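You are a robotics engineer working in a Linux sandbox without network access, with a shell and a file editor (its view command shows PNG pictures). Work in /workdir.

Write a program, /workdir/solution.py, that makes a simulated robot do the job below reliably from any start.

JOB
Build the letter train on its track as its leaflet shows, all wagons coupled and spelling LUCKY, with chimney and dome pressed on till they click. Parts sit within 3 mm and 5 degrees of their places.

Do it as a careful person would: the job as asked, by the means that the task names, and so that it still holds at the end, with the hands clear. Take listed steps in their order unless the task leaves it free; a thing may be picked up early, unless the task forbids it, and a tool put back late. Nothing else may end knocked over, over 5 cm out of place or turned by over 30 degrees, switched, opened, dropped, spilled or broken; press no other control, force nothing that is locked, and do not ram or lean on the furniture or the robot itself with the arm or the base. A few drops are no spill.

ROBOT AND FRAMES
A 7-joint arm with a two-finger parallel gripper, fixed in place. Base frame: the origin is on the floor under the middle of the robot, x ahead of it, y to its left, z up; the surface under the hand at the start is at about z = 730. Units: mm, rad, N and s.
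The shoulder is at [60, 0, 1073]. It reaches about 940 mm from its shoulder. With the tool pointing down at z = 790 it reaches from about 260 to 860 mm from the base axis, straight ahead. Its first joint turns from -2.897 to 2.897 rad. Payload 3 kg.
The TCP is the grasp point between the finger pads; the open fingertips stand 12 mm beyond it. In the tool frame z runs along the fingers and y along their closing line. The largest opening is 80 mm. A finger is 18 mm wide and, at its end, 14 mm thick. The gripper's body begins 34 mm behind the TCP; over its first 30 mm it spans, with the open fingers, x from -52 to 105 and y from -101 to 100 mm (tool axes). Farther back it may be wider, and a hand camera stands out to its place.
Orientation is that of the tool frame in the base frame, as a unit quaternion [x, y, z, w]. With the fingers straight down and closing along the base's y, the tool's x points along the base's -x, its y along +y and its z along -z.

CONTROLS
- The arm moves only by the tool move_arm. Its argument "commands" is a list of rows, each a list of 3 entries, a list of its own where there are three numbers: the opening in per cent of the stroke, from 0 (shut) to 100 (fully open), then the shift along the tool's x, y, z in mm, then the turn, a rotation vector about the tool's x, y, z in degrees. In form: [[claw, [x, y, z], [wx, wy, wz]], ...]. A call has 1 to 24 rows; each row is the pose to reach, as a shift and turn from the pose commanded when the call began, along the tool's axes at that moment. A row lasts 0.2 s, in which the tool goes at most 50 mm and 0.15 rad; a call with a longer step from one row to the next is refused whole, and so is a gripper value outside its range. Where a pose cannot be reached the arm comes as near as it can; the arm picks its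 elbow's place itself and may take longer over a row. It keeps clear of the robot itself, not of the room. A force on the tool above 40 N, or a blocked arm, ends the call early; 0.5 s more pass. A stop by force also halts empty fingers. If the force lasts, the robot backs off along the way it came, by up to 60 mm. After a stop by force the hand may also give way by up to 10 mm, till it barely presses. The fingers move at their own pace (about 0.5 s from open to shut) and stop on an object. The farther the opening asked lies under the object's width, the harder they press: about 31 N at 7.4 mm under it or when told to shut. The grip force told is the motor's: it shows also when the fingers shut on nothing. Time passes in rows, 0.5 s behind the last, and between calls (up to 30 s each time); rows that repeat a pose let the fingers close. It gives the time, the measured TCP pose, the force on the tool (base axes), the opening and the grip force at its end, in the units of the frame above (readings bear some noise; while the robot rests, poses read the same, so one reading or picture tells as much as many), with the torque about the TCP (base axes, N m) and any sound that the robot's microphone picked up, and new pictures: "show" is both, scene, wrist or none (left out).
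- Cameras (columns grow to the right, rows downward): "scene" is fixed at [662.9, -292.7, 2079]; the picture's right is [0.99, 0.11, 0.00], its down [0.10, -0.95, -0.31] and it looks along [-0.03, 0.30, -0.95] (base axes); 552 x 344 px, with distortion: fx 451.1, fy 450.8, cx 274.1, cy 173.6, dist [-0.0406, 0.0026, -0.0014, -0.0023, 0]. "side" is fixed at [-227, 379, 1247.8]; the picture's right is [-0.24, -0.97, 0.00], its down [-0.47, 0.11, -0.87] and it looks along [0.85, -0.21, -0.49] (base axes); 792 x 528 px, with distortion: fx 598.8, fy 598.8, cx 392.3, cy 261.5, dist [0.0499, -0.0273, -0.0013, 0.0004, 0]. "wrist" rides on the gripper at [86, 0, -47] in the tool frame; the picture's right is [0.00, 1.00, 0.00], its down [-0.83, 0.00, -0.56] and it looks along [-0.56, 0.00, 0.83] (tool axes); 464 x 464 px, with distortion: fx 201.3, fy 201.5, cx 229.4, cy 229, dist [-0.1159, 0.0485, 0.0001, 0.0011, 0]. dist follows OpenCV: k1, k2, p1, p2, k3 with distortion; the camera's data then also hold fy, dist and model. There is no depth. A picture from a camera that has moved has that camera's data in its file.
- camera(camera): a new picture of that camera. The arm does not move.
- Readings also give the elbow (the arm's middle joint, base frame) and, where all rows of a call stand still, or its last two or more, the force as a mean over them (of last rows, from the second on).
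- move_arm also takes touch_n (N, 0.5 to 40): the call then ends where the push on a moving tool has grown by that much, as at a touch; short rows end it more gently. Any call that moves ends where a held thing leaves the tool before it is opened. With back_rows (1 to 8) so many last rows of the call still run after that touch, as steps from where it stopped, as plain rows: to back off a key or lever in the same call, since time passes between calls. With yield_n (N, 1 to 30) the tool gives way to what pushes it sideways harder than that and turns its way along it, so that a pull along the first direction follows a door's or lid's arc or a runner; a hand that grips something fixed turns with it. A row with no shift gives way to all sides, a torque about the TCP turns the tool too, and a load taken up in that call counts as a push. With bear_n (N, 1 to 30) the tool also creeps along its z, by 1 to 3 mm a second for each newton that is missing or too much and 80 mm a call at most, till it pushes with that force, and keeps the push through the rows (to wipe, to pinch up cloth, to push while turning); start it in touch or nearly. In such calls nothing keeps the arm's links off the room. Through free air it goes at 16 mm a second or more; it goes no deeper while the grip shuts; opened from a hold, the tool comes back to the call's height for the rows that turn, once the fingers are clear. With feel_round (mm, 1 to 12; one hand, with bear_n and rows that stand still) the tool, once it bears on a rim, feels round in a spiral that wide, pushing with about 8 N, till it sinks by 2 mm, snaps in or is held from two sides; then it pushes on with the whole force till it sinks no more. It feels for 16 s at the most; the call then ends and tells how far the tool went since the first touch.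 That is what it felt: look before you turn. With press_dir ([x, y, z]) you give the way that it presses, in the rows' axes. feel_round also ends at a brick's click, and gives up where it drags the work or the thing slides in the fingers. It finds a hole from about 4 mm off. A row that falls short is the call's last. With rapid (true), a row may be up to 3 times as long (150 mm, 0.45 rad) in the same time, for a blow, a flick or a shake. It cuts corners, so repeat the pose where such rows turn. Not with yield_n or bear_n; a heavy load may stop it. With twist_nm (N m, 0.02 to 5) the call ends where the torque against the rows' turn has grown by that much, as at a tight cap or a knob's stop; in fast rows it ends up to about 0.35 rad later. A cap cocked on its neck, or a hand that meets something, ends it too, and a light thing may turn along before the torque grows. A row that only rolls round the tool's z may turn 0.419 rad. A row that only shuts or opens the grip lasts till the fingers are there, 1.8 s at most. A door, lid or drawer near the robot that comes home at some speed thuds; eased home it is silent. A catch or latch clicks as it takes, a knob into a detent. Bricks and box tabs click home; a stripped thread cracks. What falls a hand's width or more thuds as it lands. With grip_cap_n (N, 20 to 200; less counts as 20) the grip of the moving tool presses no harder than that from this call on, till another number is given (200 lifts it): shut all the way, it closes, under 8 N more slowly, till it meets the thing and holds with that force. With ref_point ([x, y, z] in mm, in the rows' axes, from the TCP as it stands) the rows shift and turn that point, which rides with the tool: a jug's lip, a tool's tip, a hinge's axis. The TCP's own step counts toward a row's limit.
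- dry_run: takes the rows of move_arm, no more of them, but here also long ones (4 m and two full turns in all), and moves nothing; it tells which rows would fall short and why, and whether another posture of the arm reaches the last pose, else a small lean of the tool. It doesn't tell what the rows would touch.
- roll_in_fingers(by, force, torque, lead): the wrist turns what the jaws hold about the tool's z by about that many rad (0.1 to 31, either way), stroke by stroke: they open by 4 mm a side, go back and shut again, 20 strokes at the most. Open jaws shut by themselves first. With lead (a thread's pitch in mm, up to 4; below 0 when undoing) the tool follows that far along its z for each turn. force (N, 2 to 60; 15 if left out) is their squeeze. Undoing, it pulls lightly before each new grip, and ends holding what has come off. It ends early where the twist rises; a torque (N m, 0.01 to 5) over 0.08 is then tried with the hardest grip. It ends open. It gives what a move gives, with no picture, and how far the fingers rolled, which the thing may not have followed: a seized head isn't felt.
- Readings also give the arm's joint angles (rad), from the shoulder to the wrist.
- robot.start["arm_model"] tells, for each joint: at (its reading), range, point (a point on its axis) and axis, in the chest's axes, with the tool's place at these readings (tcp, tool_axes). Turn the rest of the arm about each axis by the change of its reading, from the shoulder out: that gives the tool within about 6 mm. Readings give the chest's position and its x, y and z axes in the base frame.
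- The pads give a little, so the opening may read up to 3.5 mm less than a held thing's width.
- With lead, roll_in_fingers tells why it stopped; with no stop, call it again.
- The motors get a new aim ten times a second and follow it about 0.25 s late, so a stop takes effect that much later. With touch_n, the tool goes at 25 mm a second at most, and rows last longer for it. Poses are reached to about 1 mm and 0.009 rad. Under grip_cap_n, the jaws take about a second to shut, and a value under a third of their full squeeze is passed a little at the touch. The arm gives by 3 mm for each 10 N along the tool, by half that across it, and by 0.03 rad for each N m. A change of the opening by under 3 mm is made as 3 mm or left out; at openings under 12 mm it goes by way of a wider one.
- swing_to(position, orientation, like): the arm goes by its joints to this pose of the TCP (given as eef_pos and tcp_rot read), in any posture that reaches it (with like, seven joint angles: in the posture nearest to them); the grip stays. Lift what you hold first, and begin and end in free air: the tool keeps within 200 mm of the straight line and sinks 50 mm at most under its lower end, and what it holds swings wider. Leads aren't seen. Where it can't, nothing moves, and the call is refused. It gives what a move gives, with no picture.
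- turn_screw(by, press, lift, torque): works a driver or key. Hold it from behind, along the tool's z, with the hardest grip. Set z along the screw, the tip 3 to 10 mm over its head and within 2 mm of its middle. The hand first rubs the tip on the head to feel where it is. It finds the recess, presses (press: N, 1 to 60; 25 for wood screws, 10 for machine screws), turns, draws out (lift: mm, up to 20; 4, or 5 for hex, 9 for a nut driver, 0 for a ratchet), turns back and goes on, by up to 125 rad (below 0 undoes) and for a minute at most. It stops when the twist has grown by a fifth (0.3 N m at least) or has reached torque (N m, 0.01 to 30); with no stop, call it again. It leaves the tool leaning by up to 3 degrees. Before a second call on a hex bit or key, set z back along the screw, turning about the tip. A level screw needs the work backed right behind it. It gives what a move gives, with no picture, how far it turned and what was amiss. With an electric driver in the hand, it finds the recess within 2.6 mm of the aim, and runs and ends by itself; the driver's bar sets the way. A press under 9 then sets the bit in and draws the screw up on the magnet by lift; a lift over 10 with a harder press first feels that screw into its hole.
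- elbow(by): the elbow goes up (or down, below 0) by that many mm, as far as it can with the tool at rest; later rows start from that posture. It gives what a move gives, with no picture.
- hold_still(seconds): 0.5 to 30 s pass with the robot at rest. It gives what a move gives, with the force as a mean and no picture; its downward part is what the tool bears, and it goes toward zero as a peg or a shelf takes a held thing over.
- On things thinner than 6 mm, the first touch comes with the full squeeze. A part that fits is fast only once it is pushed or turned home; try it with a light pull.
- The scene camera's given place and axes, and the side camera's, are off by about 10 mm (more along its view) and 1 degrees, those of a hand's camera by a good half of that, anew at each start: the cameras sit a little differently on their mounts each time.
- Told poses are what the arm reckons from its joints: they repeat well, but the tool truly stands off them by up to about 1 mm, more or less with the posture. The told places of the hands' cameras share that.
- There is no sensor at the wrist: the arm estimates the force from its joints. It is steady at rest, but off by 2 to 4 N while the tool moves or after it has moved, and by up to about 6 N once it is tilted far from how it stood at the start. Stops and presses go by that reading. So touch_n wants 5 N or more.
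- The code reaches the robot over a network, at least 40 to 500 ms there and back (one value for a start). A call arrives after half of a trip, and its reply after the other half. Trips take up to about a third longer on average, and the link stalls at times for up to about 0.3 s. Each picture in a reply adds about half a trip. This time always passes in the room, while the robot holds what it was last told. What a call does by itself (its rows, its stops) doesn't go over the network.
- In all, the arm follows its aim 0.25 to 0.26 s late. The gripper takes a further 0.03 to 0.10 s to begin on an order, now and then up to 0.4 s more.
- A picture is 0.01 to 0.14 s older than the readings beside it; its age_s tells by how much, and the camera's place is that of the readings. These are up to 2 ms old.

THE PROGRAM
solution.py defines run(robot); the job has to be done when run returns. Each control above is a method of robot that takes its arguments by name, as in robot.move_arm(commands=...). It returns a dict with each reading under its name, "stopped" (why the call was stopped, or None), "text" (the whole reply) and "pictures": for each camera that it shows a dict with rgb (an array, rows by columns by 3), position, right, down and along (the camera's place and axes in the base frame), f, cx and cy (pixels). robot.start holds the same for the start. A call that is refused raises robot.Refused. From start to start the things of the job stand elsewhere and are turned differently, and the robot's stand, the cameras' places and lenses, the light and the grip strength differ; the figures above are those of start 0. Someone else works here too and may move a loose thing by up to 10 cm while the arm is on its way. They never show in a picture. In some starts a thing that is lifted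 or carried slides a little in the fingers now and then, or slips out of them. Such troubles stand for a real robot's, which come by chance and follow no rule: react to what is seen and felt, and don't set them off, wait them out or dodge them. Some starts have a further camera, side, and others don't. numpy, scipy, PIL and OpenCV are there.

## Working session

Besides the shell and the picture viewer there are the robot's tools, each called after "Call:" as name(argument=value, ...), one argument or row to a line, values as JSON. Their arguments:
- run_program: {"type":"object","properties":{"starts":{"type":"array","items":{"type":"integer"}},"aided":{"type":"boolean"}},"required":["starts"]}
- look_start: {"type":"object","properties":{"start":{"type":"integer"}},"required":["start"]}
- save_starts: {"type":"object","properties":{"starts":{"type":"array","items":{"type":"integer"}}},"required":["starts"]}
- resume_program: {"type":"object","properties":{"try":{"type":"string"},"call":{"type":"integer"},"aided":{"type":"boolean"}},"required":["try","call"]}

Start 0 reads:
t: 0.0
eef_pos: [477.6, 26.8, 1010.2]
tcp_rot: [0.0, 1.0, 0.001, -0.001]
contact_force: [0.0, 0.0, 0.0]
ft_torque: [0.0, 0.0, 0.0]
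width: 80.1
finger_force: 0.2
joint angles: [0.028, -0.309, 0.035, 2.573, 0.016, 0.88, 0.052]
elbow: [43.1, 2.1, 1399.0]
chest position: [0.1, -0.1, 1073.0]
chest axes: [[1.0, 0.0, 0.0], [0.0, 1.0, 0.0], [0.0, 0.0, 1.0]]
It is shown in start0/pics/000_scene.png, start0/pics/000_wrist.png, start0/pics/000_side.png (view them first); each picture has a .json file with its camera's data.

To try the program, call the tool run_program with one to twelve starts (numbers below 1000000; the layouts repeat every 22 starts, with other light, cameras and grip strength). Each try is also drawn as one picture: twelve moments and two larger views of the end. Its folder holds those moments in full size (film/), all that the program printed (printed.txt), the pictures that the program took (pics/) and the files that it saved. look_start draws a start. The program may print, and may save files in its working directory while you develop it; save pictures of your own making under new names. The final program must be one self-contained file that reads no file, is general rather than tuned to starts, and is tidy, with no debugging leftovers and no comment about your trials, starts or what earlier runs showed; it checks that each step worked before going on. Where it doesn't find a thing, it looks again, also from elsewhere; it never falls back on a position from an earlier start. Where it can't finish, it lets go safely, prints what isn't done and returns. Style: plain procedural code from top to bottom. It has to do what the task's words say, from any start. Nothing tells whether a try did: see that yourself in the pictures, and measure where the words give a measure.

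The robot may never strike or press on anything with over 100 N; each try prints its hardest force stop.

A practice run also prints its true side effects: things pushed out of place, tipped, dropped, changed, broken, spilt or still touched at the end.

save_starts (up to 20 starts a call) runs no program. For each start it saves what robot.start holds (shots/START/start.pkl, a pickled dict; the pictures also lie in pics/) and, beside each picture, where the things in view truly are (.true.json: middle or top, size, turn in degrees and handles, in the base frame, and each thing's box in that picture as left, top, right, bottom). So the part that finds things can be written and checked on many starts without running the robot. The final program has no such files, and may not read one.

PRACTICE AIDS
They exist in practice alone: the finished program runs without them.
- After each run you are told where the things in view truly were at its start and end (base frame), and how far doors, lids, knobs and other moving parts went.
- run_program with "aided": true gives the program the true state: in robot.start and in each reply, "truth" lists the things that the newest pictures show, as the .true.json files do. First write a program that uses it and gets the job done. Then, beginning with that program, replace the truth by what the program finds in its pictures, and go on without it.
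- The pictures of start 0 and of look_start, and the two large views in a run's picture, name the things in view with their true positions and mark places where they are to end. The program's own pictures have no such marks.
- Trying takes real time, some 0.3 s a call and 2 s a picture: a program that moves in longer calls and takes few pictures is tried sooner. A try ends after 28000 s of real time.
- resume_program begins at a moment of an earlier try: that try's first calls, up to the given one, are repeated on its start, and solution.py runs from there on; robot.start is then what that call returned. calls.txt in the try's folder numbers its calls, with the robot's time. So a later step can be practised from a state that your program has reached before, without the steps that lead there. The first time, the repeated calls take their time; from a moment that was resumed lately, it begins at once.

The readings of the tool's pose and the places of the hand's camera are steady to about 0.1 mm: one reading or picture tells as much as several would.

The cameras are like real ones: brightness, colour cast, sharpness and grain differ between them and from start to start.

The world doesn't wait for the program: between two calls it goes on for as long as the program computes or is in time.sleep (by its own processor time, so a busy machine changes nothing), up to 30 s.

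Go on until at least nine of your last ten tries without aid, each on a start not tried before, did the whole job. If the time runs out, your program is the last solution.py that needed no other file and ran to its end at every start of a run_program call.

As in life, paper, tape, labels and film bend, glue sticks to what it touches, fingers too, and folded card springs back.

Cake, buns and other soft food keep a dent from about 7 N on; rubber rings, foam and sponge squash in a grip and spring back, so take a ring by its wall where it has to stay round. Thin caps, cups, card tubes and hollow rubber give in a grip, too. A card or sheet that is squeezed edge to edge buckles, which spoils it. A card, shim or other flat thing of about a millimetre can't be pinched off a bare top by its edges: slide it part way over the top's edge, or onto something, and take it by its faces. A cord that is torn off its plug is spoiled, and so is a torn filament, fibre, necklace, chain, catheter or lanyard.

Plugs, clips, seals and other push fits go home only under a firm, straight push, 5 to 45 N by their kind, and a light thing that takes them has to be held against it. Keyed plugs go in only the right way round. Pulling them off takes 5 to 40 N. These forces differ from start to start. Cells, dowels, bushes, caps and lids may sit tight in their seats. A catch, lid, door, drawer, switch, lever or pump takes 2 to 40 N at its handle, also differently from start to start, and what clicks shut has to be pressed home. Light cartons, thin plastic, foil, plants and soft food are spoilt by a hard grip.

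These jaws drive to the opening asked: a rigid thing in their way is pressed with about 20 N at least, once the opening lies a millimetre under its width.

```bash
cd /workdir; ls -laR . | head -50; cat start0/pics/*.json; nproc; python3 -c "import cv2, scipy, numpy; print(cv2.__version__, scipy.__version__, numpy.__version__)"
```

```text
.:
total 16
drwxr-xr-x  4 agent agent 4096 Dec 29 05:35 .
drwxr-xr-x 22 root  root  4096 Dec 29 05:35 ..
drwxr-xr-x  2 agent agent 4096 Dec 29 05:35 pics
drwxr-xr-x  3 agent agent 4096 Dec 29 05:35 start0

./pics:
total 8
drwxr-xr-x 2 agent agent 4096 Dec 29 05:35 .
drwxr-xr-x 4 agent agent 4096 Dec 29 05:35 ..

./start0:
total 12
drwxr-xr-x 3 agent agent 4096 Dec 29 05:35 .
drwxr-xr-x 4 agent agent 4096 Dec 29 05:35 ..
drwxr-xr-x 2 agent agent 4096 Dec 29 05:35 pics

./start0/pics:
total 1240
drwxr-xr-x 2 agent agent   4096 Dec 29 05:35 .
drwxr-xr-x 3 agent agent   4096 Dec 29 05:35 ..
-rw-r--r-- 1 agent agent    273 Jan  1  1970 000_scene.json
-rw-r--r-- 1 agent agent 276489 Jan  1  1970 000_scene.png
-rw-r--r-- 1 agent agent    275 Jan  1  1970 000_side.json
-rw-r--r-- 1 agent agent 645602 Jan  1  1970 000_side.png
-rw-r--r-- 1 agent agent    268 Jan  1  1970 000_wrist.json
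-rw-r--r-- 1 agent agent 322401 Jan  1  1970 000_wrist.png
{"position": [662.9, -292.7, 2079.0], "right": [0.9942, 0.1074, 0.0], "down": [0.1023, -0.9465, -0.306], "along": [-0.0329, 0.3042, -0.952], "f": 451.1, "cx": 274.1, "cy": 173.6, "fy": 450.8, "dist": [-0.0406, 0.0026, -0.0014, -0.0023, 0], "model": "radial", "age_s": 0.03}{"position": [-227.0, 379.0, 1247.8], "right": [-0.2352, -0.972, 0.0], "down": [-0.4723, 0.1143, -0.874], "along": [0.8495, -0.2055, -0.4859], "f": 598.8, "cx": 392.3, "cy": 261.5, "fy": 598.8, "dist": [0.0499, -0.0273, -0.0013, 0.0004, 0], "model": "radial", "age_s": 0.034}{"position": [392.3, 26.4, 1058.0], "right": [0.0006, 1.0, 0.0024], "down": [0.8271, -0.0019, 0.562], "along": [0.562, 0.0017, -0.8271], "f": 201.3, "cx": 229.4, "cy": 229.0, "fy": 201.5, "dist": [-0.1159, 0.0485, 0.0001, 0.0011, 0], "model": "radial", "age_s": 0.029}2
4.12.0 1.16.1 2.3.5
```

View /workdir/start0/pics/000_scene.png

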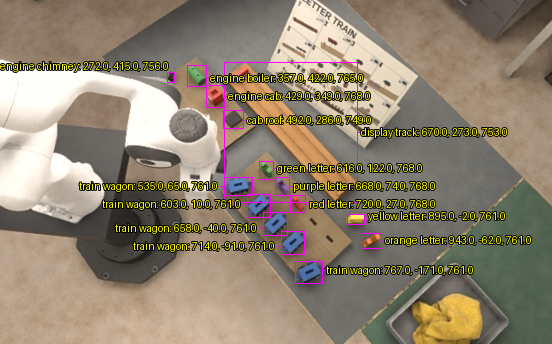

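View /workdir/start0/pics/000_wrist.png

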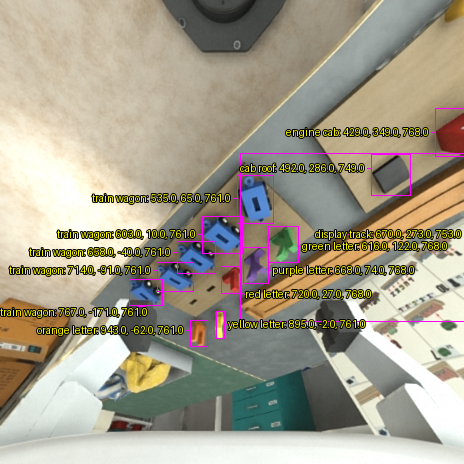

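View /workdir/start0/pics/000_side.png

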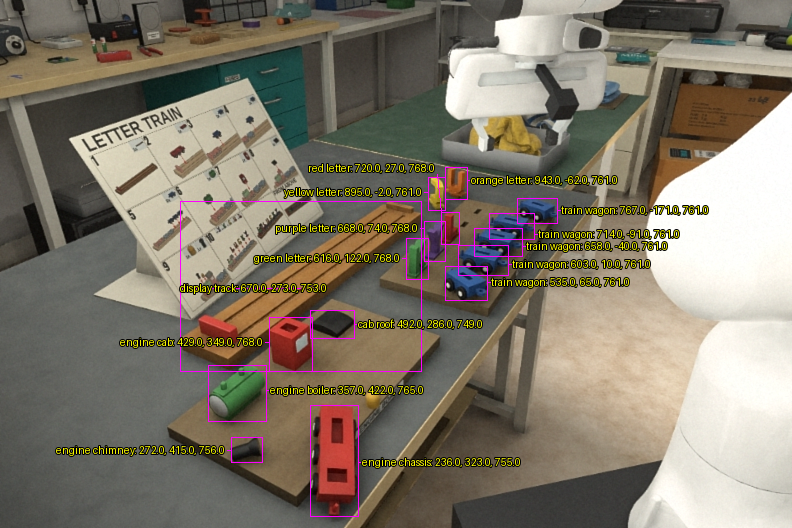

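Call:
save_starts(
  starts=[0,1,2,3,4,5,6,7,8,9,10,11,12,13,14,15,16,17,18,19],
)

```text
shots/0: start.pkl, pics/000_scene.true.json, pics/000_wrist.true.json, pics/000_side.true.json
shots/1: start.pkl, pics/000_scene.true.json, pics/000_wrist.true.json, pics/000_side.true.json
shots/2: start.pkl, pics/000_scene.true.json, pics/000_wrist.true.json, pics/000_side.true.json
shots/3: start.pkl, pics/000_scene.true.json, pics/000_wrist.true.json, pics/000_side.true.json
shots/4: start.pkl, pics/000_scene.true.json, pics/000_wrist.true.json, pics/000_side.true.json
shots/5: start.pkl, pics/000_scene.true.json, pics/000_wrist.true.json, pics/000_side.true.json
shots/6: start.pkl, pics/000_scene.true.json, pics/000_wrist.true.json, pics/000_side.true.json
shots/7: start.pkl, pics/000_scene.true.json, pics/000_wrist.true.json, pics/000_side.true.json
shots/8: start.pkl, pics/000_scene.true.json, pics/000_wrist.true.json, pics/000_side.true.json
shots/9: start.pkl, pics/000_scene.true.json, pics/000_wrist.true.json, pics/000_side.true.json
shots/10: start.pkl, pics/000_scene.true.json, pics/000_wrist.true.json, pics/000_side.true.json
shots/11: start.pkl, pics/000_scene.true.json, pics/000_wrist.true.json, pics/000_side.true.json
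shots/12: start.pkl, pics/000_scene.true.json, pics/000_wrist.true.json, pics/000_side.true.json
shots/13: start.pkl, pics/000_scene.true.json, pics/000_wrist.true.json, pics/000_side.true.json
shots/14: start.pkl, pics/000_scene.true.json, pics/000_wrist.true.json, pics/000_side.true.json
shots/15: start.pkl, pics/000_scene.true.json, pics/000_wrist.true.json, pics/000_side.true.json
shots/16: start.pkl, pics/000_scene.true.json, pics/000_wrist.true.json, pics/000_side.true.json
shots/17: start.pkl, pics/000_scene.true.json, pics/000_wrist.true.json, pics/000_side.true.json
shots/18: start.pkl, pics/000_scene.true.json, pics/000_wrist.true.json, pics/000_side.true.json
shots/19: start.pkl, pics/000_scene.true.json, pics/000_wrist.true.json, pics/000_side.true.json
```

Call:
save_starts(
  starts=[20,21],
)

```text
shots/20: start.pkl, pics/000_scene.true.json, pics/000_wrist.true.json, pics/000_side.true.json
shots/21: start.pkl, pics/000_scene.true.json, pics/000_wrist.true.json, pics/000_side.true.json
```

```bash
cd /workdir; ls -R shots/0 shots/1; for c in scene wrist side; do echo $c; cat shots/0/pics/000_$c.true.json; echo; done; python3 -c "
import pickle
d=pickle.load(open('shots/0/start.pkl','rb'))
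for k,v in d.items():
    if k=='pictures':
        for c,p in v.items(): print(c,{a:(b if a!='rgb' else b.shape) for a,b in p.items()})
    else: print(k,v)
"
```

```text
shots/0:
pics
start.pkl

shots/0/pics:
000_scene.json
000_scene.png
000_scene.true.json
000_side.json
000_side.png
000_side.true.json
000_wrist.json
000_wrist.png
000_wrist.true.json

shots/1:
pics
start.pkl

shots/1/pics:
000_scene.json
000_scene.png
000_scene.true.json
000_side.json
000_side.png
000_side.true.json
000_wrist.json
000_wrist.png
000_wrist.true.json
scene
{"time_s": 0.0, "things": [{"name": "display track", "centre": [670.0, 273.0, 753.0], "size": [544.0, 90.0, 46.0], "yaw": -45.0, "tilt": 0, "foot_top_z": [730.0, 776.0], "box": [224, 62, 357, 202]}, {"name": "engine chassis", "centre": [236.0, 323.0, 755.0], "size": [115.0, 46.0, 28.0], "yaw": 170.0, "tilt": 19, "foot_top_z": [722.0, 788.0]}, {"name": "engine boiler", "centre": [357.0, 422.0, 765.0], "size": [63.0, 34.0, 56.0], "yaw": -45.0, "tilt": 0, "foot_top_z": [737.0, 793.0], "box": [187, 65, 206, 86]}, {"name": "engine cab", "centre": [429.0, 349.0, 768.0], "size": [36.0, 38.0, 62.0], "yaw": -45.0, "tilt": 0, "foot_top_z": [737.0, 799.0], "box": [206, 85, 224, 107]}, {"name": "cab roof", "centre": [492.0, 286.0, 749.0], "size": [42.0, 48.0, 21.0], "yaw": -45.0, "tilt": 0, "foot_top_z": [739.0, 760.0], "box": [223, 110, 243, 128]}, {"name": "train wagon", "centre": [535.0, 65.0, 761.0], "size": [86.0, 46.0, 28.0], "yaw": 20.0, "tilt": 0, "foot_top_z": [747.0, 775.0], "box": [224, 177, 252, 195]}, {"name": "red letter", "centre": [720.0, 27.0, 768.0], "size": [46.0, 18.0, 63.0], "yaw": -42.0, "tilt": 0, "foot_top_z": [737.0, 800.0], "box": [290, 195, 305, 212]}, {"name": "train wagon", "centre": [603.0, 10.0, 761.0], "size": [86.0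, 46.0, 28.0], "yaw": 48.0, "tilt": 0, "foot_top_z": [747.0, 775.0], "box": [247, 194, 270, 217]}, {"name": "orange letter", "centre": [943.0, -62.0, 761.0], "size": [46.0, 18.0, 63.0], "yaw": 32.0, "tilt": 0, "foot_top_z": [730.0, 793.0], "box": [361, 233, 381, 248]}, {"name": "train wagon", "centre": [658.0, -40.0, 761.0], "size": [86.0, 46.0, 28.0], "yaw": 48.0, "tilt": 0, "foot_top_z": [747.0, 775.0], "box": [263, 212, 287, 235]}, {"name": "yellow letter", "centre": [895.0, -2.0, 761.0], "size": [46.0, 18.0, 63.0], "yaw": 4.0, "tilt": 0, "foot_top_z": [730.0, 793.0], "box": [347, 214, 364, 224]}, {"name": "train wagon", "centre": [714.0, -91.0, 761.0], "size": [86.0, 46.0, 28.0], "yaw": 48.0, "tilt": 0, "foot_top_z": [747.0, 775.0], "box": [281, 231, 304, 254]}, {"name": "green letter", "centre": [616.0, 122.0, 768.0], "size": [46.0, 18.0, 63.0], "yaw": -42.0, "tilt": 0, "foot_top_z": [737.0, 800.0], "box": [259, 161, 273, 179]}, {"name": "train wagon", "centre": [767.0, -171.0, 761.0], "size": [86.0, 46.0, 28.0], "yaw": 31.0, "tilt": 0, "foot_top_z": [747.0, 775.0], "box": [295, 261, 322, 283]}, {"name": "purple letter", "centre": [668.0, 74.0, 768.0], "size": [46.0, 18.0, 63.0], "yaw": -42.0, "tilt": 0, "foot_top_z": [737.0, 800.0], "box": [275, 177, 289, 195]}, {"name": "engine chimney", "centre": [272.0, 415.0, 756.0], "size": [21.0, 21.0, 29.0], "yaw": 165.0, "tilt": 82, "foot_top_z": [740.0, 771.0], "box": [167, 72, 174, 82]}]}
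wrist
{"time_s": 0.0, "things": [{"name": "display track", "centre": [670.0, 273.0, 753.0], "size": [544.0, 90.0, 46.0], "yaw": -45.0, "tilt": 0, "foot_top_z": [730.0, 776.0], "box": [240, 153, 469, 321]}, {"name": "engine chassis", "centre": [236.0, 323.0, 755.0], "size": [115.0, 46.0, 28.0], "yaw": 170.0, "tilt": 19, "foot_top_z": [722.0, 788.0]}, {"name": "engine boiler", "centre": [357.0, 422.0, 765.0], "size": [63.0, 34.0, 56.0], "yaw": -45.0, "tilt": 0, "foot_top_z": [737.0, 793.0]}, {"name": "engine cab", "centre": [429.0, 349.0, 768.0], "size": [36.0, 38.0, 62.0], "yaw": -45.0, "tilt": 0, "foot_top_z": [737.0, 799.0], "box": [435, 108, 472, 156]}, {"name": "cab roof", "centre": [492.0, 286.0, 749.0], "size": [42.0, 48.0, 21.0], "yaw": -45.0, "tilt": 0, "foot_top_z": [739.0, 760.0], "box": [371, 154, 410, 195]}, {"name": "train wagon", "centre": [535.0, 65.0, 761.0], "size": [86.0, 46.0, 28.0], "yaw": 20.0, "tilt": 0, "foot_top_z": [747.0, 775.0], "box": [237, 175, 273, 223]}, {"name": "red letter", "centre": [720.0, 27.0, 768.0], "size": [46.0, 18.0, 63.0], "yaw": -42.0, "tilt": 0, "foot_top_z": [737.0, 800.0], "box": [221, 266, 241, 293]}, {"name": "train wagon", "centre": [603.0, 10.0, 761.0], "size": [86.0, 46.0, 28.0], "yaw": 48.0, "tilt": 0, "foot_top_z": [747.0, 775.0], "box": [202, 216, 242, 253]}, {"name": "orange letter", "centre": [943.0, -62.0, 761.0], "size": [46.0, 18.0, 63.0], "yaw": 32.0, "tilt": 0, "foot_top_z": [730.0, 793.0], "box": [190, 320, 207, 346]}, {"name": "train wagon", "centre": [658.0, -40.0, 761.0], "size": [86.0, 46.0, 28.0], "yaw": 48.0, "tilt": 0, "foot_top_z": [747.0, 775.0], "box": [177, 241, 215, 273]}, {"name": "yellow letter", "centre": [895.0, -2.0, 761.0], "size": [46.0, 18.0, 63.0], "yaw": 4.0, "tilt": 0, "foot_top_z": [730.0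, 793.0], "box": [216, 311, 224, 338]}, {"name": "train wagon", "centre": [714.0, -91.0, 761.0], "size": [86.0, 46.0, 28.0], "yaw": 48.0, "tilt": 0, "foot_top_z": [747.0, 775.0], "box": [157, 262, 193, 291]}, {"name": "green letter", "centre": [616.0, 122.0, 768.0], "size": [46.0, 18.0, 63.0], "yaw": -42.0, "tilt": 0, "foot_top_z": [737.0, 800.0], "box": [268, 226, 298, 262]}, {"name": "train wagon", "centre": [767.0, -171.0, 761.0], "size": [86.0, 46.0, 28.0], "yaw": 31.0, "tilt": 0, "foot_top_z": [747.0, 775.0], "box": [129, 279, 162, 305]}, {"name": "purple letter", "centre": [668.0, 74.0, 768.0], "size": [46.0, 18.0, 63.0], "yaw": -42.0, "tilt": 0, "foot_top_z": [737.0, 800.0], "box": [243, 247, 268, 283]}, {"name": "engine chimney", "centre": [272.0, 415.0, 756.0], "size": [21.0, 21.0, 29.0], "yaw": 165.0, "tilt": 82, "foot_top_z": [740.0, 771.0]}]}
side
{"time_s": 0.0, "things": [{"name": "display track", "centre": [670.0, 273.0, 753.0], "size": [544.0, 90.0, 46.0], "yaw": -45.0, "tilt": 0, "foot_top_z": [730.0, 776.0], "box": [180, 201, 421, 371]}, {"name": "engine chassis", "centre": [236.0, 323.0, 755.0], "size": [115.0, 46.0, 28.0], "yaw": 170.0, "tilt": 19, "foot_top_z": [722.0, 788.0], "box": [310, 405, 358, 516]}, {"name": "engine boiler", "centre": [357.0, 422.0, 765.0], "size": [63.0, 34.0, 56.0], "yaw": -45.0, "tilt": 0, "foot_top_z": [737.0, 793.0], "box": [208, 365, 266, 421]}, {"name": "engine cab", "centre": [429.0, 349.0, 768.0], "size": [36.0, 38.0, 62.0], "yaw": -45.0, "tilt": 0, "foot_top_z": [737.0, 799.0], "box": [269, 317, 312, 371]}, {"name": "cab roof", "centre": [492.0, 286.0, 749.0], "size": [42.0, 48.0, 21.0], "yaw": -45.0, "tilt": 0, "foot_top_z": [739.0, 760.0], "box": [310, 310, 354, 338]}, {"name": "train wagon", "centre": [535.0, 65.0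, 761.0], "size": [86.0, 46.0, 28.0], "yaw": 20.0, "tilt": 0, "foot_top_z": [747.0, 775.0], "box": [445, 266, 487, 300]}, {"name": "red letter", "centre": [720.0, 27.0, 768.0], "size": [46.0, 18.0, 63.0], "yaw": -42.0, "tilt": 0, "foot_top_z": [737.0, 800.0], "box": [441, 212, 459, 244]}, {"name": "train wagon", "centre": [603.0, 10.0, 761.0], "size": [86.0, 46.0, 28.0], "yaw": 48.0, "tilt": 0, "foot_top_z": [747.0, 775.0], "box": [458, 245, 508, 275]}, {"name": "orange letter", "centre": [943.0, -62.0, 761.0], "size": [46.0, 18.0, 63.0], "yaw": 32.0, "tilt": 0, "foot_top_z": [730.0, 793.0], "box": [445, 167, 467, 199]}, {"name": "train wagon", "centre": [658.0, -40.0, 761.0], "size": [86.0, 46.0, 28.0], "yaw": 48.0, "tilt": 0, "foot_top_z": [747.0, 775.0], "box": [474, 228, 522, 256]}, {"name": "yellow letter", "centre": [895.0, -2.0, 761.0], "size": [46.0, 18.0, 63.0], "yaw": 4.0, "tilt": 0, "foot_top_z": [730.0, 793.0], "box": [428, 177, 445, 210]}, {"name": "train wagon", "centre": [714.0, -91.0, 761.0], "size": [86.0, 46.0, 28.0], "yaw": 48.0, "tilt": 0, "foot_top_z": [747.0, 775.0], "box": [489, 213, 534, 239]}, {"name": "green letter", "centre": [616.0, 122.0, 768.0], "size": [46.0, 18.0, 63.0], "yaw": -42.0, "tilt": 0, "foot_top_z": [737.0, 800.0], "box": [406, 238, 428, 279]}, {"name": "train wagon", "centre": [767.0, -171.0, 761.0], "size": [86.0, 46.0, 28.0], "yaw": 31.0, "tilt": 0, "foot_top_z": [747.0, 775.0], "box": [517, 198, 557, 223]}, {"name": "purple letter", "centre": [668.0, 74.0, 768.0], "size": [46.0, 18.0, 63.0], "yaw": -42.0, "tilt": 0, "foot_top_z": [737.0, 800.0], "box": [424, 221, 445, 261]}, {"name": "engine chimney", "centre": [272.0, 415.0, 756.0], "size": [21.0, 21.0, 29.0], "yaw": 165.0, "tilt": 82, "foot_top_z": [740.0, 771.0], "box": [231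, 437, 262, 462]}]}
stopped None
text t: 0.0
eef_pos: [477.6, 26.8, 1010.2]
tcp_rot: [0.0, 1.0, 0.001, -0.001]
contact_force: [0.0, 0.0, 0.0]
ft_torque: [0.0, 0.0, 0.0]
width: 80.1
finger_force: 0.2
joint angles: [0.028, -0.309, 0.035, 2.573, 0.016, 0.88, 0.052]
elbow: [43.1, 2.1, 1399.0]
chest position: [0.1, -0.1, 1073.0]
chest axes: [[1.0, 0.0, 0.0], [0.0, 1.0, 0.0], [0.0, 0.0, 1.0]]
t 0.0
eef_pos [477.6, 26.8, 1010.2]
tcp_rot [0.0, 1.0, 0.001, -0.001]
contact_force [0.0, 0.0, 0.0]
ft_torque [0.0, 0.0, 0.0]
width 80.1
finger_force 0.2
joint angles [0.028, -0.309, 0.035, 2.573, 0.016, 0.88, 0.052]
elbow [43.1, 2.1, 1399.0]
chest position [0.1, -0.1, 1073.0]
chest axes [[1.0, 0.0, 0.0], [0.0, 1.0, 0.0], [0.0, 0.0, 1.0]]
scene {'position': array([ 662.9, -292.7, 2079. ]), 'right': array([0.9942, 0.1074, 0.    ]), 'down': array([ 0.1023, -0.9465, -0.306 ]), 'along': array([-0.0329,  0.3042, -0.952 ]), 'f': 451.1, 'cx': 274.1, 'cy': 173.6, 'fy': 450.8, 'dist': array([-0.0406,  0.0026, -0.0014, -0.0023,  0.    ]), 'model': 'radial', 'age_s': 0.03, 'rgb': (344, 552, 3)}
wrist {'position': array([ 392.3,   26.4, 1058. ]), 'right': array([6.0e-04, 1.0e+00, 2.4e-03]), 'down': array([ 0.8271, -0.0019,  0.562 ]), 'along': array([ 0.562 ,  0.0017, -0.8271]), 'f': 201.3, 'cx': 229.4, 'cy': 229.0, 'fy': 201.5, 'dist': array([-1.159e-01,  4.850e-02,  1.000e-04,  1.100e-03,  0.000e+00]), 'model': 'radial', 'age_s': 0.029, 'rgb': (464, 464, 3)}
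side {'position': array([-227. ,  379. , 1247.8]), 'right': array([-0.2352, -0.972 ,  0.    ]), 'down': array([-0.4723,  0.1143, -0.874 ]), 'along': array([ 0.8495, -0.2055, -0.4859]), 'f': 598.8, 'cx': 392.3, 'cy': 261.5, 'fy': 598.8, 'dist': array([ 0.0499, -0.0273, -0.0013,  0.0004,  0.    ]), 'model': 'radial', 'age_s': 0.034, 'rgb': (528, 792, 3)}
arm_model {'at': [0.0281, -0.3084, 0.0356, 2.57209, 0.01536, 0.87877, 0.05236], 'range': [[-2.86234, 2.86234], [-1.72788, 1.72788], [-2.86234, 2.86234], [0.10472, 3.03687], [-2.86234, 2.86234], [-0.57596, 3.12414], [-3.64774, 2.07694]], 'point': [[60.0, 0.0, 0.0], [60.0, 0.0, 0.0], [-35.9, -2.7, 301.1], [42.5, 2.4, 326.1], [390.1, 22.1, 144.3], [390.1, 22.1, 144.3], [477.9, 26.7, 37.2]], 'axis': [[0.0, 0.0, 1.0], [-0.0281, 0.9996, 0.0], [-0.3035, -0.0085, 0.9528], [-0.0619, 0.998, -0.0108], [0.7683, 0.0408, -0.6388], [-0.0522, 0.9986, 0.001], [-0.001, 0.0009, -1.0]], 'slides': [False, False, False, False, False, False, False], 'tcp': [477.8, 26.8, -62.8], 'tool_axes': [[-1.0, 0.0002, 0.001], [0.0002, 1.0, 0.0009], [-0.001, 0.0009, -1.0]]}
```

```bash
cd /workdir; cat > /tmp/tr.py <<'E'
import json,sys
for s in range(22):
    d={}
    for c in ['scene','wrist','side']:
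        try: t=json.load(open(f'shots/{s}/pics/000_{c}.true.json'))
        except: continue
        for x in t['things']:
            d[(x['name'],tuple(x['centre']))]=x
    print('--',s)
    for k,x in sorted(d.items()):
        print('  ',x['name'],x['centre'],x['size'],x['yaw'],x['tilt'],x['foot_top_z'],{a:b for a,b in x.items() if a not in('name','centre','size','yaw','tilt','foot_top_z','box')} or '')
E
python3 /tmp/tr.py | sed 's/\.0//g' | head -220
```

```text
-- 0
   cab roof [492, 286, 749] [42, 48, 21] -45 0 [739, 760] 
   display track [670, 273, 753] [544, 90, 46] -45 0 [730, 776] 
   engine boiler [357, 422, 765] [63, 34, 56] -45 0 [737, 793] 
   engine cab [429, 349, 768] [36, 38, 62] -45 0 [737, 799] 
   engine chassis [236, 323, 755] [115, 46, 28] 170 19 [722, 788] 
   engine chimney [272, 415, 756] [21, 21, 29] 165 82 [740, 771] 
   green letter [616, 122, 768] [46, 18, 63] -42 0 [737, 800] 
   orange letter [943, -62, 761] [46, 18, 63] 32 0 [730, 793] 
   purple letter [668, 74, 768] [46, 18, 63] -42 0 [737, 800] 
   red letter [720, 27, 768] [46, 18, 63] -42 0 [737, 800] 
   train wagon [535, 65, 761] [86, 46, 28] 20 0 [747, 775] 
   train wagon [603, 10, 761] [86, 46, 28] 48 0 [747, 775] 
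   train wagon [658, -40, 761] [86, 46, 28] 48 0 [747, 775] 
   train wagon [714, -91, 761] [86, 46, 28] 48 0 [747, 775] 
   train wagon [767, -171, 761] [86, 46, 28] 31 0 [747, 775] 
   yellow letter [895, -2, 761] [46, 18, 63] 4 0 [730, 793] 
-- 1
   cab roof [530, 349, 744] [42, 48, 21] -16 23 [723, 765] 
   display track [640, 464, 753] [544, 90, 46] -44 0 [730, 776] 
   engine boiler [367, 560, 765] [63, 34, 56] -45 0 [737, 793] 
   engine cab [439, 487, 768] [36, 38, 62] -45 0 [737, 799] 
   engine chassis [308, 418, 758] [115, 46, 28] 90 19 [725, 791] 
   engine chimney [276, 608, 739] [21, 21, 29] -172 82 [723, 754] 
   green letter [629, 283, 768] [46, 18, 63] -45 0 [737, 800] 
   orange letter [855, 188, 761] [46, 18, 63] 150 0 [730, 793] 
   purple letter [679, 233, 768] [46, 18, 63] -45 0 [737, 800] 
   red letter [728, 184, 768] [46, 18, 63] -45 0 [737, 800] 
   train wagon [536, 221, 761] [86, 46, 28] 93 0 [747, 775] 
   train wagon [611, 172, 761] [86, 46, 28] 45 0 [747, 775] 
   train wagon [664, 119, 761] [86, 46, 28] 45 0 [747, 775] 
   train wagon [759, -73, 748] [86, 46, 28] -93 13 [724, 771] 
   train wagon [784, 123, 761] [86, 46, 28] -131 0 [747, 775] 
   yellow letter [918, 43, 761] [46, 18, 63] -177 0 [730, 793] 
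-- 2
   cab roof [509, 331, 740] [42, 48, 21] -46 0 [730, 751] 
   display track [651, 381, 753] [544, 90, 46] -47 0 [730, 776] 
   engine boiler [280, 569, 765] [63, 34, 56] -48 0 [737, 793] 
   engine cab [348, 494, 768] [36, 38, 62] -48 0 [737, 799] 
   engine chassis [296, 432, 761] [115, 46, 28] -65 0 [747, 775] 
   engine chimney [319, 275, 739] [21, 21, 29] -180 82 [723, 754] 
   green letter [597, 211, 768] [46, 18, 63] -45 0 [737, 800] 
   orange letter [864, 84, 761] [46, 18, 63] 35 0 [730, 793] 
   purple letter [647, 162, 768] [46, 18, 63] -45 0 [737, 800] 
   red letter [696, 113, 768] [46, 18, 63] -45 0 [737, 800] 
   train wagon [491, 135, 761] [86, 46, 28] 77 0 [747, 775] 
   train wagon [579, 101, 761] [86, 46, 28] 45 0 [747, 775] 
   train wagon [632, 48, 761] [86, 46, 28] 45 0 [747, 775] 
   train wagon [713, -51, 761] [86, 46, 28] -136 0 [747, 775] 
   train wagon [761, -106, 752] [86, 46, 28] -149 25 [730, 774] 
   yellow letter [843, -92, 738] [46, 18, 63] 4 92 [728, 749] 
-- 3
   cab roof [152, 546, 749] [42, 48, 21] 4 0 [739, 760] 
   display track [336, 676, 753] [544, 90, 46] 0 0 [730, 776] 
   engine boiler [-39, 531, 765] [63, 34, 56] 4 0 [737, 793] 
   engine cab [63, 539, 768] [36, 38, 62] 4 0 [737, 799] 
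   engine chassis [4, 425, 761] [115, 46, 28] -151 0 [747, 775] 
   engine chimney [112, 419, 756] [21, 21, 29] 126 83 [744, 768] 
   green letter [345, 545, 768] [46, 18, 63] 0 0 [737, 800] 
   orange letter [721, 606, 761] [46, 18, 63] 133 0 [730, 793] 
   purple letter [415, 545, 768] [46, 18, 63] 0 0 [737, 800] 
   red letter [485, 545, 768] [46, 18, 63] 0 0 [737, 800] 
   train wagon [289, 447, 752] [86, 46, 28] 98 25 [730, 774] 
   train wagon [410, 454, 761] [86, 46, 28] 90 0 [747, 775] 
   train wagon [492, 400, 754] [86, 46, 28] -85 28 [722, 787] 
   train wagon [653, 603, 754] [86, 46, 28] 103 27 [722, 786] 
   train wagon [667, 426, 761] [86, 46, 28] 28 0 [747, 775] 
   yellow letter [555, 545, 768] [46, 18, 63] 0 0 [737, 800] 
-- 4
   cab roof [160, 585, 749] [42, 48, 21] -4 0 [739, 760] 
   display track [256, 714, 753] [544, 90, 46] 2 0 [730, 776] 
   engine boiler [-31, 597, 765] [63, 34, 56] -4 0 [737, 793] 
   engine cab [70, 590, 768] [36, 38, 62] -4 0 [737, 799] 
   engine chassis [-9, 500, 761] [115, 46, 28] -4 0 [747, 775] 
   engine chimney [185, 476, 756] [21, 21, 29] -147 83 [744, 768] 
   green letter [345, 595, 768] [46, 18, 63] 0 0 [737, 800] 
   orange letter [567, 688, 761] [46, 18, 63] -84 0 [730, 793] 
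   purple letter [415, 595, 768] [46, 18, 63] 0 0 [737, 800] 
   red letter [485, 595, 768] [46, 18, 63] 0 0 [737, 800] 
   train wagon [289, 493, 752] [86, 46, 28] 10 31 [718, 786] 
   train wagon [410, 504, 761] [86, 46, 28] 90 0 [747, 775] 
   train wagon [485, 504, 761] [86, 46, 28] 90 0 [747, 775] 
   train wagon [565, 441, 754] [86, 46, 28] -84 28 [722, 787] 
   train wagon [679, 504, 752] [86, 46, 28] 95 25 [729, 775] 
   yellow letter [637, 681, 761] [46, 18, 63] 88 0 [730, 793] 
-- 5
   cab roof [114, 595, 749] [42, 48, 21] 6 0 [739, 760] 
   display track [262, 735, 753] [544, 90, 46] -1 0 [730, 776] 
   engine boiler [-76, 574, 765] [63, 34, 56] 6 0 [737, 793] 
   engine cab [25, 585, 768] [36, 38, 62] 6 0 [737, 799] 
   engine chassis [-86, 471, 761] [115, 46, 28] -135 0 [747, 775] 
   engine chimney [136, 437, 744] [21, 21, 29] -40 180 [730, 759] 
   green letter [345, 595, 768] [46, 18, 63] 0 0 [737, 800] 
   orange letter [609, 682, 761] [46, 18, 63] -153 0 [730, 793] 
   purple letter [415, 595, 768] [46, 18, 63] 0 0 [737, 800] 
   red letter [485, 595, 768] [46, 18, 63] 0 0 [737, 800] 
   train wagon [319, 484, 761] [86, 46, 28] -70 0 [747, 775] 
   train wagon [410, 504, 761] [86, 46, 28] 90 0 [747, 775] 
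   train wagon [485, 504, 761] [86, 46, 28] 90 0 [747, 775] 
   train wagon [564, 462, 761] [86, 46, 28] -125 0 [747, 775] 
   train wagon [667, 518, 761] [86, 46, 28] -129 0 [747, 775] 
   yellow letter [555, 595, 768] [46, 18, 63] 0 0 [737, 800] 
-- 6
   cab roof [497, 375, 742] [42, 48, 21] 165 27 [723, 761] 
   display track [598, 538, 753] [544, 90, 46] -44 0 [730, 776] 
   engine boiler [315, 591, 765] [63, 34, 56] -40 0 [737, 793] 
   engine cab [393, 526, 768] [36, 38, 62] -40 0 [737, 799] 
   engine chassis [242, 545, 761] [115, 46, 28] 165 0 [747, 775] 
   engine chimney [361, 385, 756] [21, 21, 29] -158 84 [740, 772] 
   green letter [594, 318, 768] [46, 18, 63] -45 0 [737, 800] 
   orange letter [865, 181, 761] [46, 18, 63] -56 0 [730, 793] 
   purple letter [727, 297, 738] [46, 18, 63] 155 92 [728, 749] 
   red letter [693, 219, 768] [46, 18, 63] -45 0 [737, 800] 
   train wagon [472, 220, 753] [86, 46, 28] -95 22 [722, 784] 
   train wagon [575, 208, 761] [86, 46, 28] 45 0 [747, 775] 
   train wagon [628, 155, 761] [86, 46, 28] 45 0 [747, 775] 
   train wagon [681, 102, 761] [86, 46, 28] 45 0 [747, 775] 
   train wagon [791, 32, 752] [86, 46, 28] -112 25 [730, 774] 
   yellow letter [742, 170, 768] [46, 18, 63] -45 0 [737, 800] 
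-- 7
   cab roof [208, 561, 740] [42, 48, 21] -89 0 [730, 751] 
   display track [225, 720, 753] [544, 90, 46] 0 0 [730, 776] 
   engine boiler [-88, 580, 765] [63, 34, 56] 1 0 [737, 793] 
   engine cab [13, 582, 768] [36, 38, 62] 1 0 [737, 799] 
   engine chassis [-54, 451, 761] [115, 46, 28] -108 1 [746, 776] 
   engine chimney [127, 644, 746] [21, 21, 29] 98 42 [728, 764] 
   green letter [295, 595, 768] [46, 18, 63] 0 0 [737, 800] 
   orange letter [548, 430, 761] [46, 18, 63] -153 0 [730, 793] 
   purple letter [365, 595, 768] [46, 18, 63] 0 0 [737, 800] 
   red letter [435, 595, 768] [46, 18, 63] 0 0 [737, 800] 
   train wagon [285, 504, 761] [86, 46, 28] 90 0 [747, 775] 
   train wagon [370, 442, 752] [86, 46, 28] 102 31 [718, 786] 
   train wagon [460, 540, 761] [86, 46, 28] 167 0 [747, 775] 
   train wagon [646, 443, 747] [86, 46, 28] 157 13 [723, 771] 
   train wagon [669, 582, 744] [86, 46, 28] -92 0 [730, 758] 
   yellow letter [552, 687, 761] [46, 18, 63] 44 0 [730, 793] 
-- 8
   cab roof [120, 574, 749] [42, 48, 21] -4 0 [739, 760] 
   display track [427, 741, 753] [544, 90, 46] -176 0 [730, 776] 
   engine boiler [-71, 588, 765] [63, 34, 56] -4 0 [737, 793] 
   engine cab [30, 580, 768] [36, 38, 62] -4 0 [737, 799] 
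   engine chassis [-28, 474, 761] [115, 46, 28] -96 0 [747, 775] 
   engine chimney [136, 458, 756] [21, 21, 29] 120 83 [744, 768] 
   green letter [371, 639, 761] [46, 18, 63] 12 0 [730, 793] 
   orange letter [696, 439, 761] [46, 18, 63] -151 0 [730, 793] 
   purple letter [394, 562, 768] [46, 18, 63] 1 0 [737, 800] 
   red letter [464, 563, 768] [46, 18, 63] 1 0 [737, 800] 
   train wagon [272, 469, 752] [86, 46, 28] -88 25 [730, 774] 
   train wagon [391, 471, 761] [86, 46, 28] 91 0 [747, 775] 
   train wagon [472, 495, 761] [86, 46, 28] 79 0 [747, 775] 
   train wagon [566, 465, 761] [86, 46, 28] 25 0 [747, 775] 
   train wagon [701, 522, 744] [86, 46, 28] 132 0 [730, 758] 
   yellow letter [534, 564, 768] [46, 18, 63] 1 0 [737, 800] 
-- 9
   cab roof [603, 195, 742] [42, 48, 21] -68 27 [723, 761] 
   display track [688, 258, 753] [544, 90, 46] -45 0 [730, 776] 
   engine boiler [395, 376, 765] [63, 34, 56] -45 0 [737, 793] 
   engine cab [467, 304, 768] [36, 38, 62] -45 0 [737, 799] 
   engine chassis [432, 204, 761] [115, 46, 28] -173 0 [747, 775] 
   engine chimney [229, 362, 739] [21, 21, 29] -56 82 [723, 754] 
   green letter [665, 106, 768] [46, 18, 63] -45 0 [737, 800] 
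   orange letter [919, 0, 738] [46, 18, 63] -60 92 [728, 749] 
   purple letter [714, 57, 768] [46, 18, 63] -45 0 [737, 800] 
   red letter [764, 7, 768] [46, 18, 63] -45 0 [737, 800] 
   train wagon [590, 81, 761] [86, 46, 28] -82 0 [747, 775] 
   train wagon [646, -4, 761] [86, 46, 28] 45 0 [747, 775] 
   train wagon [699, -57, 761] [86, 46, 28] 45 0 [747, 775] 
   train wagon [732, -135, 761] [86, 46, 28] -130 0 [747, 775] 
   train wagon [889, -202, 744] [86, 46, 28] 135 0 [730, 758] 
   yellow letter [936, -150, 761] [46, 18, 63] -92 0 [730, 793] 
-- 10
   cab roof [436, 321, 749] [42, 48, 21] -44 0 [739, 760] 
   display track [652, 316, 753] [544, 90, 46] -47 0 [730, 776] 
   engine boiler [299, 455, 765] [63, 34, 56] -44 0 [737, 793] 
   engine cab [372, 384, 768] [36, 38, 62] -44 0 [737, 799] 
   engine chassis [207, 419, 761] [115, 46, 28] 165 0 [747, 775] 
   engine chimney [294, 377, 756] [21, 21, 29] 151 83 [744, 768] 
   green letter [594, 177, 768] [46, 18, 63] -45 0 [737, 800] 
   orange letter [751, -178, 761] [46, 18, 63] -79 0 [730, 793] 
   purple letter [623, 252, 749] [46, 18, 63] -44 59 [725, 773] 
   red letter [693, 78, 768] [46, 18, 63] -45 0 [737, 800] 
   train wagon [490, 162, 751] [86, 46, 28] -80 30 [717, 786] 
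   train wagon [548, 40, 761] [86, 46, 28] -149 0 [747, 775] 
   train wagon [628, 13, 761] [86, 46, 28] 45 0 [747, 775] 
   train wagon [727, -37, 761] [86, 46, 28] -142 0 [747, 775] 
   train wagon [871, 15, 745] [86, 46, 28] 41 3 [729, 761] 
   yellow letter [855, -95, 738] [46, 18, 63] -106 92 [728, 749] 
-- 11
   cab roof [579, 318, 742] [42, 48, 21] 78 27 [723, 761] 
   display track [726, 428, 753] [544, 90, 46] -42 0 [730, 776] 
   engine boiler [425, 562, 765] [63, 34, 56] -45 0 [737, 793] 
   engine cab [497, 490, 768] [36, 38, 62] -45 0 [737, 799] 
   engine chassis [432, 444, 761] [115, 46, 28] 125 0 [747, 775] 
   engine chimney [357, 389, 739] [21, 21, 29] -129 84 [723, 755] 
   green letter [700, 283, 768] [46, 18, 63] -45 0 [737, 800] 
   orange letter [857, -73, 761] [46, 18, 63] -130 0 [730, 793] 
   purple letter [749, 233, 768] [46, 18, 63] -45 0 [737, 800] 
   red letter [799, 184, 768] [46, 18, 63] -45 0 [737, 800] 
   train wagon [630, 243, 761] [86, 46, 28] 72 0 [747, 775] 
   train wagon [657, 147, 761] [86, 46, 28] -143 0 [747, 775] 
   train wagon [734, 119, 761] [86, 46, 28] 45 0 [747, 775] 
   train wagon [757, 18, 753] [86, 46, 28] 148 25 [728, 778] 
   train wagon [948, 121, 751] [86, 46, 28] -117 30 [717, 786] 
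   yellow letter [849, 135, 768] [46, 18, 63] -45 0 [737, 800] 
-- 12
   cab roof [509, 306, 740] [42, 48, 21] 155 0 [730, 751] 
   display track [582, 386, 753] [544, 90, 46] -43 0 [730, 776] 
   engine boiler [289, 482, 765] [63, 34, 56] -45 0 [737, 793] 
   engine cab [361, 410, 768] [36, 38, 62] -45 0 [737, 799] 
   engine chassis [211, 332, 752] [115, 46, 28] -55 25 [730, 774] 
   engine chimney [270, 445, 756] [21, 21, 29] 46 82 [740, 771] 
   green letter [559, 212, 768] [46, 18, 63] -45 0 [737, 800] 
   orange letter [841, -3, 761] [46, 18, 63] -143 0 [730, 793] 
   purple letter [677, 202, 748] [46, 18, 63] -53 63 [725, 770] 
   red letter [658, 113, 768] [46, 18, 63] -45 0 [737, 800] 
   train wagon [439, 179, 753] [86, 46, 28] 96 26 [720, 786] 
   train wagon [540, 102, 761] [86, 46, 28] 45 0 [747, 775] 
   train wagon [604, 12, 761] [86, 46, 28] -172 0 [747, 775] 
   train wagon [699, -57, 761] [86, 46, 28] 45 0 [747, 775] 
   train wagon [796, -84, 744] [86, 46, 28] -155 0 [730, 758] 
```

```bash
cd /workdir; python3 -c "
import cv2,numpy as np
ims=[cv2.imread(f'shots/{s}/pics/000_scene.png') for s in range(22)]
print([i.shape for i in ims])
ims=[cv2.resize(i,(552,344)) for i in ims]
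for k in range(2):
    a=ims[k*12:k*12+12]
    while len(a)<12:a.append(a[0]*0)
    cv2.imwrite(f'/tmp/m{k}.png',np.vstack([np.hstack(a[r*3:r*3+3]) for r in range(4)]))
im=cv2.imread('shots/0/pics/000_side.png')
cv2.imwrite('/tmp/a.png',cv2.resize(im[60:528,50:580],None,fx=3,fy=3,interpolation=cv2.INTER_CUBIC))
"
```

```text
[(344, 552, 3), (344, 552, 3), (344, 552, 3), (344, 552, 3), (344, 552, 3), (344, 552, 3), (344, 552, 3), (344, 552, 3), (344, 552, 3), (344, 552, 3), (344, 552, 3), (344, 552, 3), (344, 552, 3), (344, 552, 3), (344, 552, 3), (344, 552, 3), (344, 552, 3), (344, 552, 3), (344, 552, 3), (344, 552, 3), (344, 552, 3), (344, 552, 3)]
```

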